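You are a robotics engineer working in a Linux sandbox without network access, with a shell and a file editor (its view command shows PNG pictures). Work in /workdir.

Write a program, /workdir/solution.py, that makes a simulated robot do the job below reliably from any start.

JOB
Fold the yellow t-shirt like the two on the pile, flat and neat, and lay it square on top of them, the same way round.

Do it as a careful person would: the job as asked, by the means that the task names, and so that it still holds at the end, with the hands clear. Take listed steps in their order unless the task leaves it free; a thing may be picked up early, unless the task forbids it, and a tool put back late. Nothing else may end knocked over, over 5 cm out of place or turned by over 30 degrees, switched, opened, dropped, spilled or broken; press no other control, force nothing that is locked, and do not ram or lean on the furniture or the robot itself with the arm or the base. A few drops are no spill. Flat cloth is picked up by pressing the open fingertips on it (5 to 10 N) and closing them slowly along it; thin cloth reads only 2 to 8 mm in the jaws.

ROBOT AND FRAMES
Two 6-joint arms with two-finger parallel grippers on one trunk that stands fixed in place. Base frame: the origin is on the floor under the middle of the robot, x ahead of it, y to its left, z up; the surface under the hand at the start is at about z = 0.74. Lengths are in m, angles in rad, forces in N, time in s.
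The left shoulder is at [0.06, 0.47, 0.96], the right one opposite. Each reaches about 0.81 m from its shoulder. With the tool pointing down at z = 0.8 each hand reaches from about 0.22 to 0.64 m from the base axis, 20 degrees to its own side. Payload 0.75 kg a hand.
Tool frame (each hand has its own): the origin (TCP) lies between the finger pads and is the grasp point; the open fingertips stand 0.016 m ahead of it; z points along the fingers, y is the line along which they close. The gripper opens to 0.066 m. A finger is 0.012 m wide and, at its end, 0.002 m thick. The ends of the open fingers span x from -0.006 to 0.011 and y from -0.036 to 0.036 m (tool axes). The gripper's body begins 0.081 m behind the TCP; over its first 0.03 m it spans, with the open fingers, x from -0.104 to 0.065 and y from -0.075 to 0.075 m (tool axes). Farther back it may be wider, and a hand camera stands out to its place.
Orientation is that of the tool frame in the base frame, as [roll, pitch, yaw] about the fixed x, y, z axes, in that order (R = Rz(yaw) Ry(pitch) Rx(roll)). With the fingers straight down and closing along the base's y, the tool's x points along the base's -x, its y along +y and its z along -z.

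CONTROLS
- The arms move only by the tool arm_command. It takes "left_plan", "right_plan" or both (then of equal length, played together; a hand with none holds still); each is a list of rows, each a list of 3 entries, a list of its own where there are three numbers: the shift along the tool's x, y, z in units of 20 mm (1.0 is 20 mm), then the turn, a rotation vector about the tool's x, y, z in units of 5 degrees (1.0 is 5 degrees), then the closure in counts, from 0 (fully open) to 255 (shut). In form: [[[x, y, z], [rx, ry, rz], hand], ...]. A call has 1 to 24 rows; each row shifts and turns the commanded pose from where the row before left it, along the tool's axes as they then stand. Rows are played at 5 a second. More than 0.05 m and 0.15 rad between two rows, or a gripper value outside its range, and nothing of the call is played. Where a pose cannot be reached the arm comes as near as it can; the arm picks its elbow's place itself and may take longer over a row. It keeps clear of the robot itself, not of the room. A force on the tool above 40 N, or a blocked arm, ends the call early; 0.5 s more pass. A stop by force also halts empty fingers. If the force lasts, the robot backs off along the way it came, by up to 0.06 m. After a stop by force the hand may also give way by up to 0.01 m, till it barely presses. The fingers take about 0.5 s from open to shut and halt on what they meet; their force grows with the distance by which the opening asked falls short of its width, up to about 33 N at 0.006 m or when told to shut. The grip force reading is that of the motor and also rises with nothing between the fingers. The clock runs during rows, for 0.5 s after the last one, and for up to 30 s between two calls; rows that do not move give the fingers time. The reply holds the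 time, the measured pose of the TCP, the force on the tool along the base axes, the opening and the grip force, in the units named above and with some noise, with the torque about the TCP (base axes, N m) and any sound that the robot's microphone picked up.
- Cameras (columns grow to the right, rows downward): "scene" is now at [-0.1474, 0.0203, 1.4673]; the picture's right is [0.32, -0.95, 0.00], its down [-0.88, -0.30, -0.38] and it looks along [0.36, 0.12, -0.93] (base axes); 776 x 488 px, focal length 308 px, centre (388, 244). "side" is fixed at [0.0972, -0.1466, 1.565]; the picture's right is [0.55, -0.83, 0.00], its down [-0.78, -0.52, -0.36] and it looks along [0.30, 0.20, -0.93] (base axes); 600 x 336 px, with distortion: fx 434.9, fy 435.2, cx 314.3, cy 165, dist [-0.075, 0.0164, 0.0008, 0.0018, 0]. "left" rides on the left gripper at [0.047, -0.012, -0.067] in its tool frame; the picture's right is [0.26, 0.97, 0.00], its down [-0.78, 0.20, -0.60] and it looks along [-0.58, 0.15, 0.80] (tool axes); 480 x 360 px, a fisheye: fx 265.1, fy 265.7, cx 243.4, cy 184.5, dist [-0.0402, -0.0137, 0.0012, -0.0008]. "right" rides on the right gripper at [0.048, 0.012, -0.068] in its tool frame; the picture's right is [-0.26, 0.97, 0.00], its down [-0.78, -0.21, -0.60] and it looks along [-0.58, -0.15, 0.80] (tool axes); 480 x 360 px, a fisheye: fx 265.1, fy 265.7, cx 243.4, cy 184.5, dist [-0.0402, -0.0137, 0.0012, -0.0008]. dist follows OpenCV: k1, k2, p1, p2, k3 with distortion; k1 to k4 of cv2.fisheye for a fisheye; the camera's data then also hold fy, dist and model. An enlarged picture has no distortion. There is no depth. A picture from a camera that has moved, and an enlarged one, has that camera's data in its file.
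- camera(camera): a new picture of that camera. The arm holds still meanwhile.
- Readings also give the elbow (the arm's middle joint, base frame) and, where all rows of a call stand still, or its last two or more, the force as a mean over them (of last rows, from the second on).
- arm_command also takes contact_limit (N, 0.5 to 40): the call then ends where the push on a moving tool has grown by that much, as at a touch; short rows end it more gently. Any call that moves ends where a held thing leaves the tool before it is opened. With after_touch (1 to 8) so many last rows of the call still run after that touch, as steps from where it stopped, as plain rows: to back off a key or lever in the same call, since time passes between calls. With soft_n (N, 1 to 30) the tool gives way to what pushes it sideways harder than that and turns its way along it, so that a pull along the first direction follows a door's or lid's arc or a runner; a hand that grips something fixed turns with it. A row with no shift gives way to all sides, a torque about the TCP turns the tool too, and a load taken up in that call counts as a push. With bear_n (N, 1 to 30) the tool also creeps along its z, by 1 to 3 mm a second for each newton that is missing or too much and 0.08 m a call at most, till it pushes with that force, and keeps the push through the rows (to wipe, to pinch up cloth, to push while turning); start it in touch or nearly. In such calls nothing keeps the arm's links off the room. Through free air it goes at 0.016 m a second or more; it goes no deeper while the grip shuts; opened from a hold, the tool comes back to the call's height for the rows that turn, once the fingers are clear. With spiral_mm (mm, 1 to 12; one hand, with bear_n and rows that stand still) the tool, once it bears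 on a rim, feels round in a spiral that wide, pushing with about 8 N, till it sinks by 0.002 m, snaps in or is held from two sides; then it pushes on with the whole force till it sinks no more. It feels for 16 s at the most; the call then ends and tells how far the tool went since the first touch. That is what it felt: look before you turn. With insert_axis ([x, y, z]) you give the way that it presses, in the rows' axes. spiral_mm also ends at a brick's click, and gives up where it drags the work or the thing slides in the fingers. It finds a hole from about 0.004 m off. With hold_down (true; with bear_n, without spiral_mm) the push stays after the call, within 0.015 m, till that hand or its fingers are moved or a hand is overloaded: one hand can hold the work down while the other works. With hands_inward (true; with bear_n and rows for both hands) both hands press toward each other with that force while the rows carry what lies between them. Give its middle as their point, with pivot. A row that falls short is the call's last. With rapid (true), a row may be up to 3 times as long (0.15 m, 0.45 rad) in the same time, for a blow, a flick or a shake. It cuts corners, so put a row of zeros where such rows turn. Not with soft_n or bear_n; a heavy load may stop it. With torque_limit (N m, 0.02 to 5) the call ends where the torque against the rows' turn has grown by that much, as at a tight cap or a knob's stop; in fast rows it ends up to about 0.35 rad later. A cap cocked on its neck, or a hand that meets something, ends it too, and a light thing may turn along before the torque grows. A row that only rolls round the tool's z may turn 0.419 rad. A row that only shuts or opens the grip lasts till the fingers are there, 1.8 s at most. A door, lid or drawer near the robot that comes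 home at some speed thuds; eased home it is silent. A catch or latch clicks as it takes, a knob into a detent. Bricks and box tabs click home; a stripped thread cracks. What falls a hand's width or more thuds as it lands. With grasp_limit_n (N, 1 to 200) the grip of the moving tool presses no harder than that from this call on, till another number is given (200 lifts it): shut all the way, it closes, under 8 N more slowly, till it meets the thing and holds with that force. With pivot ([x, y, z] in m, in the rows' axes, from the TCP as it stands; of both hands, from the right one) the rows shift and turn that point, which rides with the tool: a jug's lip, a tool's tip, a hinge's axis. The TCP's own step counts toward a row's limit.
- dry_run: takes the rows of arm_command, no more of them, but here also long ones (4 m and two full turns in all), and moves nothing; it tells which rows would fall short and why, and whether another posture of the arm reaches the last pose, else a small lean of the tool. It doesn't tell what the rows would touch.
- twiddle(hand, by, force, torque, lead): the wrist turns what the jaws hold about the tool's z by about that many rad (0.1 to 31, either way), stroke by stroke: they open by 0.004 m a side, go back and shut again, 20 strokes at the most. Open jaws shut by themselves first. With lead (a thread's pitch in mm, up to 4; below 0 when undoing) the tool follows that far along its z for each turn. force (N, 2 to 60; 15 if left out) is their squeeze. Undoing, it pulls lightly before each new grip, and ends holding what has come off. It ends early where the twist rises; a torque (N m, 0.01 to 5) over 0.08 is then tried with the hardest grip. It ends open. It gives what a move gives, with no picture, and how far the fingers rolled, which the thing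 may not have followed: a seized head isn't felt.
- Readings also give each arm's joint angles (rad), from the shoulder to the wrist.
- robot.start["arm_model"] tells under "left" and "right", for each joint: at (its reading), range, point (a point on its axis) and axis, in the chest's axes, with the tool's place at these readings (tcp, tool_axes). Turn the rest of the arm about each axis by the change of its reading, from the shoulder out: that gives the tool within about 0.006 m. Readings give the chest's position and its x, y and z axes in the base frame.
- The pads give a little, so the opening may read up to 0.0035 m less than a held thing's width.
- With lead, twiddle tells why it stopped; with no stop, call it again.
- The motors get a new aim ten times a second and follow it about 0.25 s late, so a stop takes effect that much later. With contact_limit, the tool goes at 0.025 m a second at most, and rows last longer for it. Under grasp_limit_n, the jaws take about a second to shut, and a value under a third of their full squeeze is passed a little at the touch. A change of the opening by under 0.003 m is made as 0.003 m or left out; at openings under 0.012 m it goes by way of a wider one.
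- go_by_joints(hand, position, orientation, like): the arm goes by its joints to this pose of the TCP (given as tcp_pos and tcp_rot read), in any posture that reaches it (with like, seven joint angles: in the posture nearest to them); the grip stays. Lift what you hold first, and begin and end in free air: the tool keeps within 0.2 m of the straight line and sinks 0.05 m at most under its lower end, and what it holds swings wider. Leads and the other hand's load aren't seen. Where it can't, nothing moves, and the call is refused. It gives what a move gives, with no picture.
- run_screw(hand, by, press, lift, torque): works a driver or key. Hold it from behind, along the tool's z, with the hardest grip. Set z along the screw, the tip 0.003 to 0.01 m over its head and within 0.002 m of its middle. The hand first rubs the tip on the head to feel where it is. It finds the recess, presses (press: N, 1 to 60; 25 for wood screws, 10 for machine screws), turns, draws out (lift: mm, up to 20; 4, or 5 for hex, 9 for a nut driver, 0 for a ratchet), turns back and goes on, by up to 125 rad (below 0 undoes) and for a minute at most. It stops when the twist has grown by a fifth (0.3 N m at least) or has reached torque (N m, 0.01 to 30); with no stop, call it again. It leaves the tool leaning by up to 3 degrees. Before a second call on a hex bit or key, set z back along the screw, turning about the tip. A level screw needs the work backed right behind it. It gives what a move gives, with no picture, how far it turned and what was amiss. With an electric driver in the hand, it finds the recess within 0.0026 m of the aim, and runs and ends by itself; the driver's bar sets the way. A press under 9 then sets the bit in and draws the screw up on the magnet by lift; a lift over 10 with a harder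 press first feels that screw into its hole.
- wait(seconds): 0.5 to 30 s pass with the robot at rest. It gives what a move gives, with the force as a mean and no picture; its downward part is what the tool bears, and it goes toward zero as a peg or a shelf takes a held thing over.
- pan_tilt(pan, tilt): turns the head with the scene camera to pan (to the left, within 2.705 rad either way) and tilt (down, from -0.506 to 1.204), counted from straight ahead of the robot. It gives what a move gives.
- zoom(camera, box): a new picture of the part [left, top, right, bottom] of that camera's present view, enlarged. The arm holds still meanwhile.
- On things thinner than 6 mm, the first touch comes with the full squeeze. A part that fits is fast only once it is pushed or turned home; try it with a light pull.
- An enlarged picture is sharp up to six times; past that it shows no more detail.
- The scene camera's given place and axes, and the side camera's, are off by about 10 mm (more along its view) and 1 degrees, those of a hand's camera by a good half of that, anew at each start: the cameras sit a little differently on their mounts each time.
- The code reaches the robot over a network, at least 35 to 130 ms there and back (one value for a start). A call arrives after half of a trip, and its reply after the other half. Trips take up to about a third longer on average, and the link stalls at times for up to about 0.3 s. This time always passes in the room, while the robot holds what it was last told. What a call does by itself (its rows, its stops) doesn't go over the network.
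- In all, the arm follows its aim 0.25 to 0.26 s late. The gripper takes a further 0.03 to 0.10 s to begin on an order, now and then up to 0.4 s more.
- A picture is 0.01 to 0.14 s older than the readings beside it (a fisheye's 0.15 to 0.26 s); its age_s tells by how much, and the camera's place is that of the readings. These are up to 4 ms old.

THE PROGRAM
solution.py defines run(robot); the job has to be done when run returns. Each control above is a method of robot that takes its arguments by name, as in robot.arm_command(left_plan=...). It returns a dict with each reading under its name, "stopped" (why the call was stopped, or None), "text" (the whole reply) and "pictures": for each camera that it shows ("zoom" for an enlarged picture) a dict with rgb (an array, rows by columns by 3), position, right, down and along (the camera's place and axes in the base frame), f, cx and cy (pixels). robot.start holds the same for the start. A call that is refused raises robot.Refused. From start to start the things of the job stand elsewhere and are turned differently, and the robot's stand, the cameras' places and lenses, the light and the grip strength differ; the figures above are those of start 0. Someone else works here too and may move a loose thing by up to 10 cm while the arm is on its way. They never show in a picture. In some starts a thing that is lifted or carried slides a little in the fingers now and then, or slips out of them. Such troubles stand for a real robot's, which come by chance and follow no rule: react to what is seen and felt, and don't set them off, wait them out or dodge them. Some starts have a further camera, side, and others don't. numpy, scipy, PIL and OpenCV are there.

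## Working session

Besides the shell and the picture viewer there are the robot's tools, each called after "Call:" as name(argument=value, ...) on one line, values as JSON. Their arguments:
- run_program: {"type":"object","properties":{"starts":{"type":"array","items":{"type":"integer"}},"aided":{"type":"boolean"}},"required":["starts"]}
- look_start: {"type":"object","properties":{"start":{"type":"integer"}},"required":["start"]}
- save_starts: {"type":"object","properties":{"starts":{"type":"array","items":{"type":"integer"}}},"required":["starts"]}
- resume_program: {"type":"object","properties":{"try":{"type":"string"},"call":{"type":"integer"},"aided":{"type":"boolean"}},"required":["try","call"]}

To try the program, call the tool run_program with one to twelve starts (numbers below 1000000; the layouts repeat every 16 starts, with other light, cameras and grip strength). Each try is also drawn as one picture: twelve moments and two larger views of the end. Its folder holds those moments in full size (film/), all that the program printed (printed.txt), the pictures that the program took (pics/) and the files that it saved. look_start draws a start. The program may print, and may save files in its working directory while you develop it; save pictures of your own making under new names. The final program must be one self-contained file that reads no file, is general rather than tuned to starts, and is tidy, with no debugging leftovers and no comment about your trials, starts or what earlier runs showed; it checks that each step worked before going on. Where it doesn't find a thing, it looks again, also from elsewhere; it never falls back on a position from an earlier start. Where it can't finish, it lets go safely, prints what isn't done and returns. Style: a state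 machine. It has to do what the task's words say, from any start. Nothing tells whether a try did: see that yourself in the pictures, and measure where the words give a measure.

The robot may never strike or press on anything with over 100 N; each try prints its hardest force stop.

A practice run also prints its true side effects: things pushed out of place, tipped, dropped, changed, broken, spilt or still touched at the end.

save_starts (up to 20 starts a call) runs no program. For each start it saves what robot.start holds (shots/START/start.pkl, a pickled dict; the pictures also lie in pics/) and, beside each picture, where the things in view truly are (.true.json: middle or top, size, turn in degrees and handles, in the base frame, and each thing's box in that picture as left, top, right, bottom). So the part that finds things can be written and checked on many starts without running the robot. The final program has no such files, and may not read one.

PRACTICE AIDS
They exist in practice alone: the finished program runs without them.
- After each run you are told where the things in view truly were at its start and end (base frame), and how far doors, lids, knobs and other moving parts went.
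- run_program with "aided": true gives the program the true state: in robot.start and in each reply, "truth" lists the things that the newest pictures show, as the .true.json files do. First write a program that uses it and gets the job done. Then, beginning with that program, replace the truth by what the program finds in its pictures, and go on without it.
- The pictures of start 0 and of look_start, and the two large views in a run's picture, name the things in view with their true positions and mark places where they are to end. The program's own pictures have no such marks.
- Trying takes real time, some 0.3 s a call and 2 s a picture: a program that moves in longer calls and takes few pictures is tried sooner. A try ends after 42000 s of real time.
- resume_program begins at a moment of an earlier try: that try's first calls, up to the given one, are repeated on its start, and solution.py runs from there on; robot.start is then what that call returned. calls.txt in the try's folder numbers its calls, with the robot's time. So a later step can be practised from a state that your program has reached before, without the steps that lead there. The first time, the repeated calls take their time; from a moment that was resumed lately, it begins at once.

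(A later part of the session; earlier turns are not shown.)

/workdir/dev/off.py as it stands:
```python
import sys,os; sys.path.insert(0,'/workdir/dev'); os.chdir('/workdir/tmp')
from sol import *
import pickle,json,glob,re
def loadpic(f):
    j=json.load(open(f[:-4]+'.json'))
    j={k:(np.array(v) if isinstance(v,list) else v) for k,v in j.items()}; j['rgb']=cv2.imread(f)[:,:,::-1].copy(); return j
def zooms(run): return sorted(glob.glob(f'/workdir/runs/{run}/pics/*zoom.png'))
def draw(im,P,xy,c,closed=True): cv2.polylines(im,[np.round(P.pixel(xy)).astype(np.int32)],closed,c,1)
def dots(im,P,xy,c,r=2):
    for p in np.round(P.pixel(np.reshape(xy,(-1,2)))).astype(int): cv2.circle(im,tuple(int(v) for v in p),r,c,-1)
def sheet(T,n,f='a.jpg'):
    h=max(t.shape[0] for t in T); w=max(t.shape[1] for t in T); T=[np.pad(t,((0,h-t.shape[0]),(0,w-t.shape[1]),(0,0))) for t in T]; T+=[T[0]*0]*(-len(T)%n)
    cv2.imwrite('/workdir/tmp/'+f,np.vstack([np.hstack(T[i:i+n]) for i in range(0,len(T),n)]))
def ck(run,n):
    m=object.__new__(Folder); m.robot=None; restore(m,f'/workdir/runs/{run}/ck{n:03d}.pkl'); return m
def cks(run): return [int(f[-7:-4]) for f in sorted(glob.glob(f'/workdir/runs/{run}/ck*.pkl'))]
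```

Call:
run_program(starts=[87,92,94,81,68,77,80,82,85,89,91,83], aided=true)

```text
start 87: the program ran to its end; ended at 108 s after 74 calls; force stops 1, the hardest at 52 N; side effects: none; picture: runs/032_start87/film.png
truly, at the start (base frame, m): yellow t-shirt middle [0.396, -0.179, 0.763], its own corners (two of the hem, then the upper outer ends) [[0.31, -0.211, 0.742], [0.388, -0.259, 0.755], [0.463, -0.259, 0.752], [0.348, -0.083, 0.741]], the middle of its top edge [0.507, -0.198, 0.755], 24% lying open; folded blue t-shirt middle [0.415, -0.45, 0.77], turned -96.0 degrees; folded red t-shirt middle [0.42, -0.445, 0.75], turned -99.0 degrees
truly, at the end (base frame, m): yellow t-shirt middle [0.426, -0.454, 0.791], its own corners (two of the hem, then the upper outer ends) [[0.489, -0.388, 0.786], [0.465, -0.546, 0.799], [0.49, -0.478, 0.784], [0.503, -0.37, 0.745]], the middle of its top edge [0.528, -0.492, 0.778], 33% lying open; folded blue t-shirt middle [0.428, -0.467, 0.77], turned -97.0 degrees; folded red t-shirt middle [0.434, -0.461, 0.75], turned -98.0 degrees
Not done: the folded shirt does not lie square on the pile.

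start 92: the program ran to its end; ended at 116 s after 81 calls; force stops 0; side effects: none; picture: runs/032_start92/film.png
truly, at the start (base frame, m): yellow t-shirt middle [0.398, 0.009, 0.763], its own corners (two of the hem, then the upper outer ends) [[0.308, 0.024, 0.742], [0.352, -0.057, 0.755], [0.418, -0.093, 0.752], [0.403, 0.117, 0.741]], the middle of its top edge [0.486, -0.062, 0.755], 24% lying open; folded blue t-shirt middle [0.447, -0.284, 0.77], turned -83.0 degrees; folded red t-shirt middle [0.452, -0.275, 0.75], turned -85.0 degrees
truly, at the end (base frame, m): yellow t-shirt middle [0.44, -0.295, 0.794], its own corners (two of the hem, then the upper outer ends) [[0.509, -0.23, 0.786], [0.524, -0.348, 0.788], [0.504, -0.259, 0.793], [0.479, -0.338, 0.791]], the middle of its top edge [0.535, -0.276, 0.782], 27% lying open; folded blue t-shirt middle [0.448, -0.303, 0.77], turned -78.0 degrees; folded red t-shirt middle [0.454, -0.298, 0.75], turned -81.0 degrees
The shirt lies folded on the pile.

start 94: the program ran to its end; ended at 123 s after 85 calls; force stops 2, the hardest at 47 N; side effects: none; picture: runs/032_start94/film.png
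truly, at the start (base frame, m): yellow t-shirt middle [0.432, -0.044, 0.763], its own corners (two of the hem, then the upper outer ends) [[0.341, -0.05, 0.742], [0.401, -0.119, 0.755], [0.471, -0.138, 0.753], [0.413, 0.062, 0.741]], the middle of its top edge [0.532, -0.095, 0.755], 23% lying open; folded blue t-shirt middle [0.449, -0.237, 0.77], turned -83.0 degrees; folded red t-shirt middle [0.454, -0.228, 0.75], turned -85.0 degrees
truly, at the end (base frame, m): yellow t-shirt middle [0.436, -0.257, 0.798], its own corners (two of the hem, then the upper outer ends) [[0.509, -0.223, 0.786], [0.522, -0.305, 0.79], [0.468, -0.231, 0.797], [0.461, -0.296, 0.808]], the middle of its top edge [0.527, -0.26, 0.783], 25% lying open; folded blue t-shirt middle [0.447, -0.259, 0.77], turned -84.0 degrees; folded red t-shirt middle [0.452, -0.256, 0.75], turned -86.0 degrees
open_heap failed: stopped in row 3 (right hand): the force on the tool passed its limit at 40 N (the readings are from after the stop); the commanded pose is now the measured one
The shirt lies folded on the pile.

start 81: the program ran to its end; ended at 122 s after 85 calls; force stops 1, the hardest at 43 N; side effects: none; picture: runs/032_start81/film.png
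truly, at the start (base frame, m): yellow t-shirt middle [0.421, -0.038, 0.763], its own corners (two of the hem, then the upper outer ends) [[0.33, -0.032, 0.742], [0.38, -0.108, 0.755], [0.449, -0.139, 0.752], [0.416, 0.069, 0.741]], the middle of its top edge [0.514, -0.102, 0.755], 23% lying open; folded blue t-shirt middle [0.505, -0.319, 0.77], turned -74.0 degrees; folded red t-shirt middle [0.509, -0.309, 0.75], turned -77.0 degrees
truly, at the end (base frame, m): yellow t-shirt middle [0.504, -0.331, 0.799], its own corners (two of the hem, then the upper outer ends) [[0.582, -0.277, 0.785], [0.575, -0.378, 0.787], [0.593, -0.331, 0.782], [0.531, -0.336, 0.802]], the middle of its top edge [0.596, -0.321, 0.813], 24% lying open; folded blue t-shirt middle [0.509, -0.324, 0.77], turned -77.0 degrees; folded red t-shirt middle [0.514, -0.318, 0.75], turned -77.0 degrees
The shirt lies folded on the pile.

start 68: the program ran to its end; ended at 81 s after 62 calls; force stops 0; side effects: none; picture: runs/032_start68/film.png
truly, at the start (base frame, m): yellow t-shirt middle [0.391, -0.001, 0.763], its own corners (two of the hem, then the upper outer ends) [[0.3, -0.007, 0.742], [0.36, -0.076, 0.755], [0.432, -0.097, 0.752], [0.372, 0.105, 0.741]], the middle of its top edge [0.491, -0.052, 0.755], 24% lying open; folded blue t-shirt middle [0.399, -0.245, 0.77], turned -92.0 degrees; folded red t-shirt middle [0.404, -0.24, 0.75], turned -95.0 degrees
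truly, at the end (base frame, m): yellow t-shirt middle [0.389, -0.236, 0.796], its own corners (two of the hem, then the upper outer ends) [[0.474, -0.195, 0.786], [0.431, -0.278, 0.788], [0.434, -0.188, 0.799], [0.431, -0.271, 0.783]], the middle of its top edge [0.494, -0.245, 0.782], 27% lying open; folded blue t-shirt middle [0.399, -0.245, 0.77], turned -92.0 degrees; folded red t-shirt middle [0.404, -0.24, 0.75], turned -95.0 degrees
The shirt lies folded on the pile.

start 77: the program ran to its end; ended at 80 s after 63 calls; force stops 1, the hardest at 54 N; side effects: none; picture: runs/032_start77/film.png
truly, at the start (base frame, m): yellow t-shirt middle [0.327, 0.021, 0.763], its own corners (two of the hem, then the upper outer ends) [[0.236, 0.013, 0.742], [0.298, -0.055, 0.755], [0.37, -0.074, 0.752], [0.305, 0.126, 0.741]], the middle of its top edge [0.429, -0.027, 0.755], 24% lying open; folded blue t-shirt middle [0.348, -0.272, 0.77], turned -72.0 degrees; folded red t-shirt middle [0.351, -0.261, 0.75], turned -75.0 degrees
truly, at the end (base frame, m): yellow t-shirt middle [0.335, -0.267, 0.797], its own corners (two of the hem, then the upper outer ends) [[0.403, -0.175, 0.785], [0.411, -0.29, 0.793], [0.363, -0.206, 0.807], [0.396, -0.276, 0.786]], the middle of its top edge [0.414, -0.222, 0.782], 26% lying open; folded blue t-shirt middle [0.348, -0.272, 0.77], turned -72.0 degrees; folded red t-shirt middle [0.351, -0.261, 0.75], turned -75.0 degrees
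Not done: the shirt on the pile is not folded neatly.

start 80: the program ran to its end; ended at 107 s after 77 calls; force stops 1, the hardest at 56 N; side effects: none; picture: runs/032_start80/film.png
truly, at the start (base frame, m): yellow t-shirt middle [0.369, -0.062, 0.763], its own corners (two of the hem, then the upper outer ends) [[0.282, -0.093, 0.742], [0.359, -0.142, 0.755], [0.434, -0.143, 0.752], [0.322, 0.035, 0.741]], the middle of its top edge [0.479, -0.083, 0.755], 24% lying open; folded blue t-shirt middle [0.355, -0.246, 0.77], turned -97.0 degrees; folded red t-shirt middle [0.36, -0.241, 0.75], turned -100.0 degrees
truly, at the end (base frame, m): yellow t-shirt middle [0.354, -0.247, 0.795], its own corners (two of the hem, then the upper outer ends) [[0.443, -0.229, 0.785], [0.404, -0.317, 0.791], [0.415, -0.21, 0.795], [0.378, -0.291, 0.793]], the middle of its top edge [0.454, -0.255, 0.78], 28% lying open; folded blue t-shirt middle [0.355, -0.246, 0.77], turned -97.0 degrees; folded red t-shirt middle [0.36, -0.241, 0.75], turned -100.0 degrees
The shirt lies folded on the pile.

start 82: the program ran to its end; ended at 96 s after 67 calls; force stops 2, the hardest at 49 N; side effects: none; picture: runs/032_start82/film.png
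truly, at the start (base frame, m): yellow t-shirt middle [0.468, 0.116, 0.763], its own corners (two of the hem, then the upper outer ends) [[0.377, 0.11, 0.742], [0.437, 0.041, 0.755], [0.509, 0.02, 0.752], [0.449, 0.222, 0.741]], the middle of its top edge [0.568, 0.065, 0.755], 24% lying open; folded blue t-shirt middle [0.538, -0.18, 0.77], turned -74.0 degrees; folded red t-shirt middle [0.541, -0.17, 0.75], turned -77.0 degrees
truly, at the end (base frame, m): yellow t-shirt middle [0.525, -0.174, 0.793], its own corners (two of the hem, then the upper outer ends) [[0.559, -0.056, 0.77], [0.596, -0.272, 0.765], [0.569, -0.128, 0.792], [0.595, -0.174, 0.784]], the middle of its top edge [0.613, -0.128, 0.782], 32% lying open
Not done: the folded shirt does not lie square on the pile.

start 85: the program ran to its end; ended at 101 s after 75 calls; force stops 0; side effects: none; picture: runs/032_start85/film.png
truly, at the start (base frame, m): yellow t-shirt middle [0.442, 0.005, 0.763], its own corners (two of the hem, then the upper outer ends) [[0.364, -0.043, 0.742], [0.45, -0.075, 0.755], [0.524, -0.059, 0.751], [0.374, 0.089, 0.741]], the middle of its top edge [0.554, 0.009, 0.755], 24% lying open; folded blue t-shirt middle [0.397, -0.277, 0.77], turned -92.0 degrees; folded red t-shirt middle [0.403, -0.272, 0.75], turned -94.0 degrees
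truly, at the end (base frame, m): yellow t-shirt middle [0.404, -0.282, 0.795], its own corners (two of the hem, then the upper outer ends) [[0.473, -0.232, 0.784], [0.457, -0.347, 0.788], [0.48, -0.274, 0.785], [0.451, -0.296, 0.784]], the middle of its top edge [0.503, -0.284, 0.778], 30% lying open; folded blue t-shirt middle [0.401, -0.281, 0.77], turned -89.0 degrees; folded red t-shirt middle [0.408, -0.281, 0.75], turned -90.0 degrees
The shirt lies folded on the pile.

start 89: the program ran to its end; ended at 81 s after 62 calls; force stops 0; side effects: none; picture: runs/032_start89/film.png
truly, at the start (base frame, m): yellow t-shirt middle [0.379, -0.071, 0.763], its own corners (two of the hem, then the upper outer ends) [[0.293, -0.102, 0.742], [0.37, -0.151, 0.755], [0.445, -0.151, 0.752], [0.331, 0.025, 0.741]], the middle of its top edge [0.489, -0.091, 0.755], 24% lying open; folded blue t-shirt middle [0.375, -0.293, 0.77], turned -79.0 degrees; folded red t-shirt middle [0.379, -0.283, 0.75], turned -81.0 degrees
truly, at the end (base frame, m): yellow t-shirt middle [0.356, -0.289, 0.796], its own corners (two of the hem, then the upper outer ends) [[0.428, -0.253, 0.786], [0.416, -0.309, 0.798], [0.386, -0.259, 0.794], [0.392, -0.329, 0.789]], the middle of its top edge [0.457, -0.261, 0.782], 25% lying open; folded blue t-shirt middle [0.375, -0.293, 0.77], turned -79.0 degrees; folded red t-shirt middle [0.379, -0.283, 0.75], turned -81.0 degrees
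Not done: the folded shirt does not lie square on the pile.

start 91: the program ran to its end; ended at 104 s after 75 calls; force stops 1, the hardest at 40 N; side effects: none; picture: runs/032_start91/film.png
truly, at the start (base frame, m): yellow t-shirt middle [0.419, 0.001, 0.763], its own corners (two of the hem, then the upper outer ends) [[0.33, 0.018, 0.742], [0.371, -0.064, 0.755], [0.435, -0.102, 0.752], [0.428, 0.108, 0.741]], the middle of its top edge [0.504, -0.073, 0.755], 24% lying open; folded blue t-shirt middle [0.34, -0.284, 0.77], turned -104.0 degrees; folded red t-shirt middle [0.344, -0.281, 0.75], turned -106.0 degrees
truly, at the end (base frame, m): yellow t-shirt middle [0.342, -0.283, 0.795], its own corners (two of the hem, then the upper outer ends) [[0.422, -0.263, 0.791], [0.36, -0.369, 0.799], [0.417, -0.272, 0.794], [0.367, -0.328, 0.786]], the middle of its top edge [0.448, -0.282, 0.781], 30% lying open; folded blue t-shirt middle [0.344, -0.288, 0.77], turned -104.0 degrees; folded red t-shirt middle [0.348, -0.291, 0.75], turned -105.0 degrees
The shirt lies folded on the pile.

start 83: the program ran to its end; ended at 84 s after 62 calls; force stops 0; side effects: none; picture: runs/032_start83/film.png
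truly, at the start (base frame, m): yellow t-shirt middle [0.335, 0.007, 0.763], its own corners (two of the hem, then the upper outer ends) [[0.244, 0.0, 0.742], [0.305, -0.068, 0.755], [0.377, -0.089, 0.752], [0.315, 0.112, 0.741]], the middle of its top edge [0.436, -0.042, 0.755], 24% lying open; folded blue t-shirt middle [0.345, -0.295, 0.77], turned -80.0 degrees; folded red t-shirt middle [0.349, -0.286, 0.75], turned -83.0 degrees
truly, at the end (base frame, m): yellow t-shirt middle [0.333, -0.289, 0.795], its own corners (two of the hem, then the upper outer ends) [[0.406, -0.192, 0.785], [0.387, -0.326, 0.805], [0.36, -0.249, 0.79], [0.369, -0.304, 0.798]], the middle of its top edge [0.425, -0.269, 0.782], 27% lying open; folded blue t-shirt middle [0.345, -0.295, 0.77], turned -80.0 degrees; folded red t-shirt middle [0.349, -0.286, 0.75], turned -83.0 degrees
The shirt lies folded on the pile.
```

```bash
cd /workdir; cp -r dev/src dev/src_032; python3 dev/shape.py 032; for d in runs/032_*; do echo "== $d $(grep -h STATE $d/log.txt | awk '{print substr($2,1,11)}' | tr '\n' ' ')"; grep -h "   held\|   strip \[\|result\|FAILED\|RETRY" $d/log.txt | cut -c1-200; done
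```

```text
032 68 strip 0.141 u -90 81 v -97 100 size 171x197 minrect 173x196 fill 0.83 median w 155 fold w 147 out 7 9
032 77 strip 0.144 u -105 78 v -98 103 size 183x201 minrect 176x205 fill 0.75 median w 162 fold w 158 out 12 5
032 80 strip 0.145 u -81 94 v -101 89 size 175x190 minrect 175x190 fill 0.87 median w 168 fold w 151 out 1 6
032 81 strip 0.151 u -86 94 v -118 101 size 179x218 minrect 168x224 fill 0.81 median w 158 fold w 151 out 11 10
032 82 strip 0.143 u -124 116 v -92 108 size 240x201 minrect 196x236 fill 0.76 median w 197 fold w 176 out 13 22
032 83 strip 0.141 u -112 79 v -94 97 size 191x191 minrect 187x190 fill 0.83 median w 172 fold w 154 out 10 9
032 85 strip 0.152 u -97 95 v -100 91 size 192x191 minrect 190x191 fill 0.84 median w 175 fold w 159 out 7 7
032 87 strip 0.16 u -147 98 v -116 101 size 244x217 minrect 203x253 fill 0.72 median w 211 fold w 167 out 24 11
032 89 strip 0.14 u -87 68 v -97 103 size 155x200 minrect 153x199 fill 0.87 median w 144 fold w 137 out 8 6
032 91 strip 0.147 u -97 97 v -114 95 size 193x209 minrect 196x206 fill 0.79 median w 171 fold w 158 out 9 9
032 92 strip 0.146 u -111 90 v -95 95 size 200x190 minrect 189x200 fill 0.79 median w 170 fold w 151 out 13 18
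032 94 strip 0.151 u -92 92 v -99 95 size 184x194 minrect 182x189 fill 0.81 median w 165 fold w 156 out 4 12
== runs/032_start68 survey assess choose_open open_heap spread lay_open assess hang_by_cre stretch_cre tuck_sides check_strip take_strip lay_on_pile check_pile finish 
   held [0.054 0.054] [-0.052 -0.081] [0.105 0.135]
   strip [0.141 0.373] [0.63  0.098] [-0.999  0.035] ends 0.015 0.386
   result size [-0.005  0.008] low [-0.001  0.   ] high [-0.006  0.008] turn -2.0 out 0.006
== runs/032_start77 survey assess choose_open open_heap spread lay_open assess hang_by_cre stretch_cre tuck_sides check_strip take_strip lay_on_pile check_pile finish 
   held [0.052 0.054] [-0.051 -0.07 ] [0.103 0.124]
   strip [0.144 0.377] [0.638 0.089] [-1.     0.026] ends 0.024 0.390
   result size [-0.002  0.004] low [-0.011  0.005] high [-0.013  0.009] turn 8.0 out 0.016
== runs/032_start80 survey assess choose_open open_heap spread lay_open assess hang_by_cre choose_open open_heap spread lay_open assess hang_by_cre stretch_cre tuck_sides check_strip take_strip lay_on_pile check_pile finish 
   held [0.051 0.055] [-0.055 -0.069] [0.105 0.124]
   strip [0.145 0.374] [0.619 0.089] [-1.  0.] ends 0.017 0.382
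   result size [0.002 0.001] low [ 0.005 -0.005] high [ 0.007 -0.004] turn 0.0 out 0.004
== runs/032_start81 survey assess choose_open open_heap spread lay_open assess hang_by_cre stretch_cre tuck_sides check_strip fetch_pile check_strip take_strip lay_on_pile check_pile finish return_pile finish 
   RETRY ['left']
   held [-0.045 -0.041] [0.092 0.091] [0.137 0.131]
   held [-0.025 -0.038] [0.092 0.092] [0.117 0.13 ]
   strip [0.151 0.373] [0.638 0.017] [-0.996  0.087] ends 0.013 0.385
   strip [0.151 0.374] [0.639 0.017] [-0.996  0.087] ends 0.014 0.386
   RETRY ['left']
   result size [-0.002  0.022] low [ 0.006 -0.017] high [0.004 0.005] turn -8.0 out 0.011
== runs/032_start82 survey assess choose_open open_heap spread lay_open assess hang_by_cre stretch_cre tuck_sides check_strip take_strip lay_on_pile check_pile finish 
   held [0.053 0.054] [-0.062 -0.058] [0.115 0.112]
   held [0.052 0.065] [-0.059 -0.056] [0.111 0.121]
   strip [0.143 0.372] [0.675 0.125] [-1.    -0.017] ends 0.019 0.381
   result size [0.055 0.013] low [-0.034  0.002] high [0.021 0.015] turn 16.0 out 0.011
== runs/032_start83 survey assess choose_open open_heap spread lay_open assess hang_by_cre stretch_cre tuck_sides check_strip take_strip lay_on_pile check_pile finish 
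   held [0.053 0.052] [-0.051 -0.078] [0.104 0.13 ]
   strip [0.141 0.376] [0.665 0.093] [-1.     0.026] ends 0.027 0.391
   result size [0.014 0.004] low [-0.023  0.001] high [-0.008  0.006] turn 9.0 out 0.009
== runs/032_start85 survey assess choose_open open_heap spread lay_open assess hang_by_cre stretch_cre tuck_sides check_strip fetch_pile check_strip take_strip lay_on_pile check_pile finish return_pile finish 
   held [0.053 0.052] [-0.07  -0.076] [0.123 0.128]
   strip [0.151 0.373] [0.632 0.095] [-1.  0.] ends 0.016 0.379
   strip [0.152 0.373] [0.632 0.095] [-1.  0.] ends 0.016 0.379
   result size [0.012 0.001] low [-0.005 -0.002] high [ 0.007 -0.001] turn 2.0 out 0.006
== runs/032_start87 survey assess choose_open open_heap spread lay_open assess hang_by_cre stretch_cre tuck_sides check_strip fetch_pile check_strip take_strip lay_on_pile check_pile finish return_pile finish 
   held [-0.034 -0.039] [0.082 0.082] [0.116 0.121]
   strip [0.159 0.368] [0.698 0.091] [-0.999 -0.044] ends 0.023 0.384
   strip [0.16  0.369] [0.699 0.091] [-0.999 -0.044] ends 0.024 0.384
   result size [0.058 0.021] low [-0.049 -0.013] high [0.01  0.008] turn -8.0 out 0.011
== runs/032_start89 survey assess choose_open open_heap spread lay_open assess hang_by_cre stretch_cre tuck_sides check_strip take_strip lay_on_pile check_pile finish 
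   held [0.053 0.052] [-0.053 -0.075] [0.105 0.127]
   strip [0.14  0.375] [0.626 0.095] [-0.999  0.035] ends 0.018 0.388
   result size [-0.026  0.007] low [0.005 0.003] high [-0.021  0.009] turn 0.0 out 0.007
== runs/032_start91 survey assess choose_open open_heap spread lay_open assess hang_by_cre stretch_cre tuck_sides check_strip fetch_pile check_strip take_strip lay_on_pile check_pile finish return_pile finish 
   held [0.05  0.057] [-0.067 -0.074] [0.117 0.131]
   strip [0.147 0.367] [0.652 0.105] [-1.    -0.017] ends 0.023 0.383
   strip [0.147 0.367] [0.652 0.105] [-1.    -0.017] ends 0.024 0.384
   result size [0.016 0.013] low [-0.007 -0.01 ] high [0.009 0.002] turn 4.0 out 0.012
== runs/032_start92 survey assess choose_open open_heap spread lay_open assess hang_by_cre stretch_cre tuck_sides check_strip fetch_pile check_strip take_strip lay_on_pile check_pile finish return_pile finish 
   RETRY ['right']
   held [0.05  0.052] [-0.044 -0.061] [0.094 0.113]
   held [0.067 0.062] [-0.041 -0.055] [0.108 0.117]
   strip [0.146 0.377] [0.621 0.078] [-1.    -0.017] ends 0.015 0.386
   strip [0.146 0.377] [0.621 0.078] [-1.    -0.017] ends 0.014 0.386
   result size [ 0.012 -0.005] low [-0.014  0.005] high [-0.003  0.   ] turn 1.0 out 0.008
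== runs/032_start94 survey assess choose_open open_heap recover release assess choose_open open_heap spread lay_open assess hang_by_cre stretch_cre tuck_sides check_strip fetch_pile check_strip take_strip lay_on_pile check_pile finish return_pile finish 
   FAILED stopped in row 3 (right hand): the force on the tool passed its limit at 40 N (the readings are from after the stop); the commanded pose is now the measured one
   held [-0.041 -0.041] [0.061 0.095] [0.103 0.136]
   strip [0.151 0.37 ] [0.669 0.046] [-1.     0.017] ends 0.031 0.389
   strip [0.151 0.37 ] [0.669 0.049] [-1.     0.009] ends 0.031 0.389
   result size [0.007 0.001] low [-0.006  0.001] high [0.001 0.003] turn 4.0 out 0.009
```

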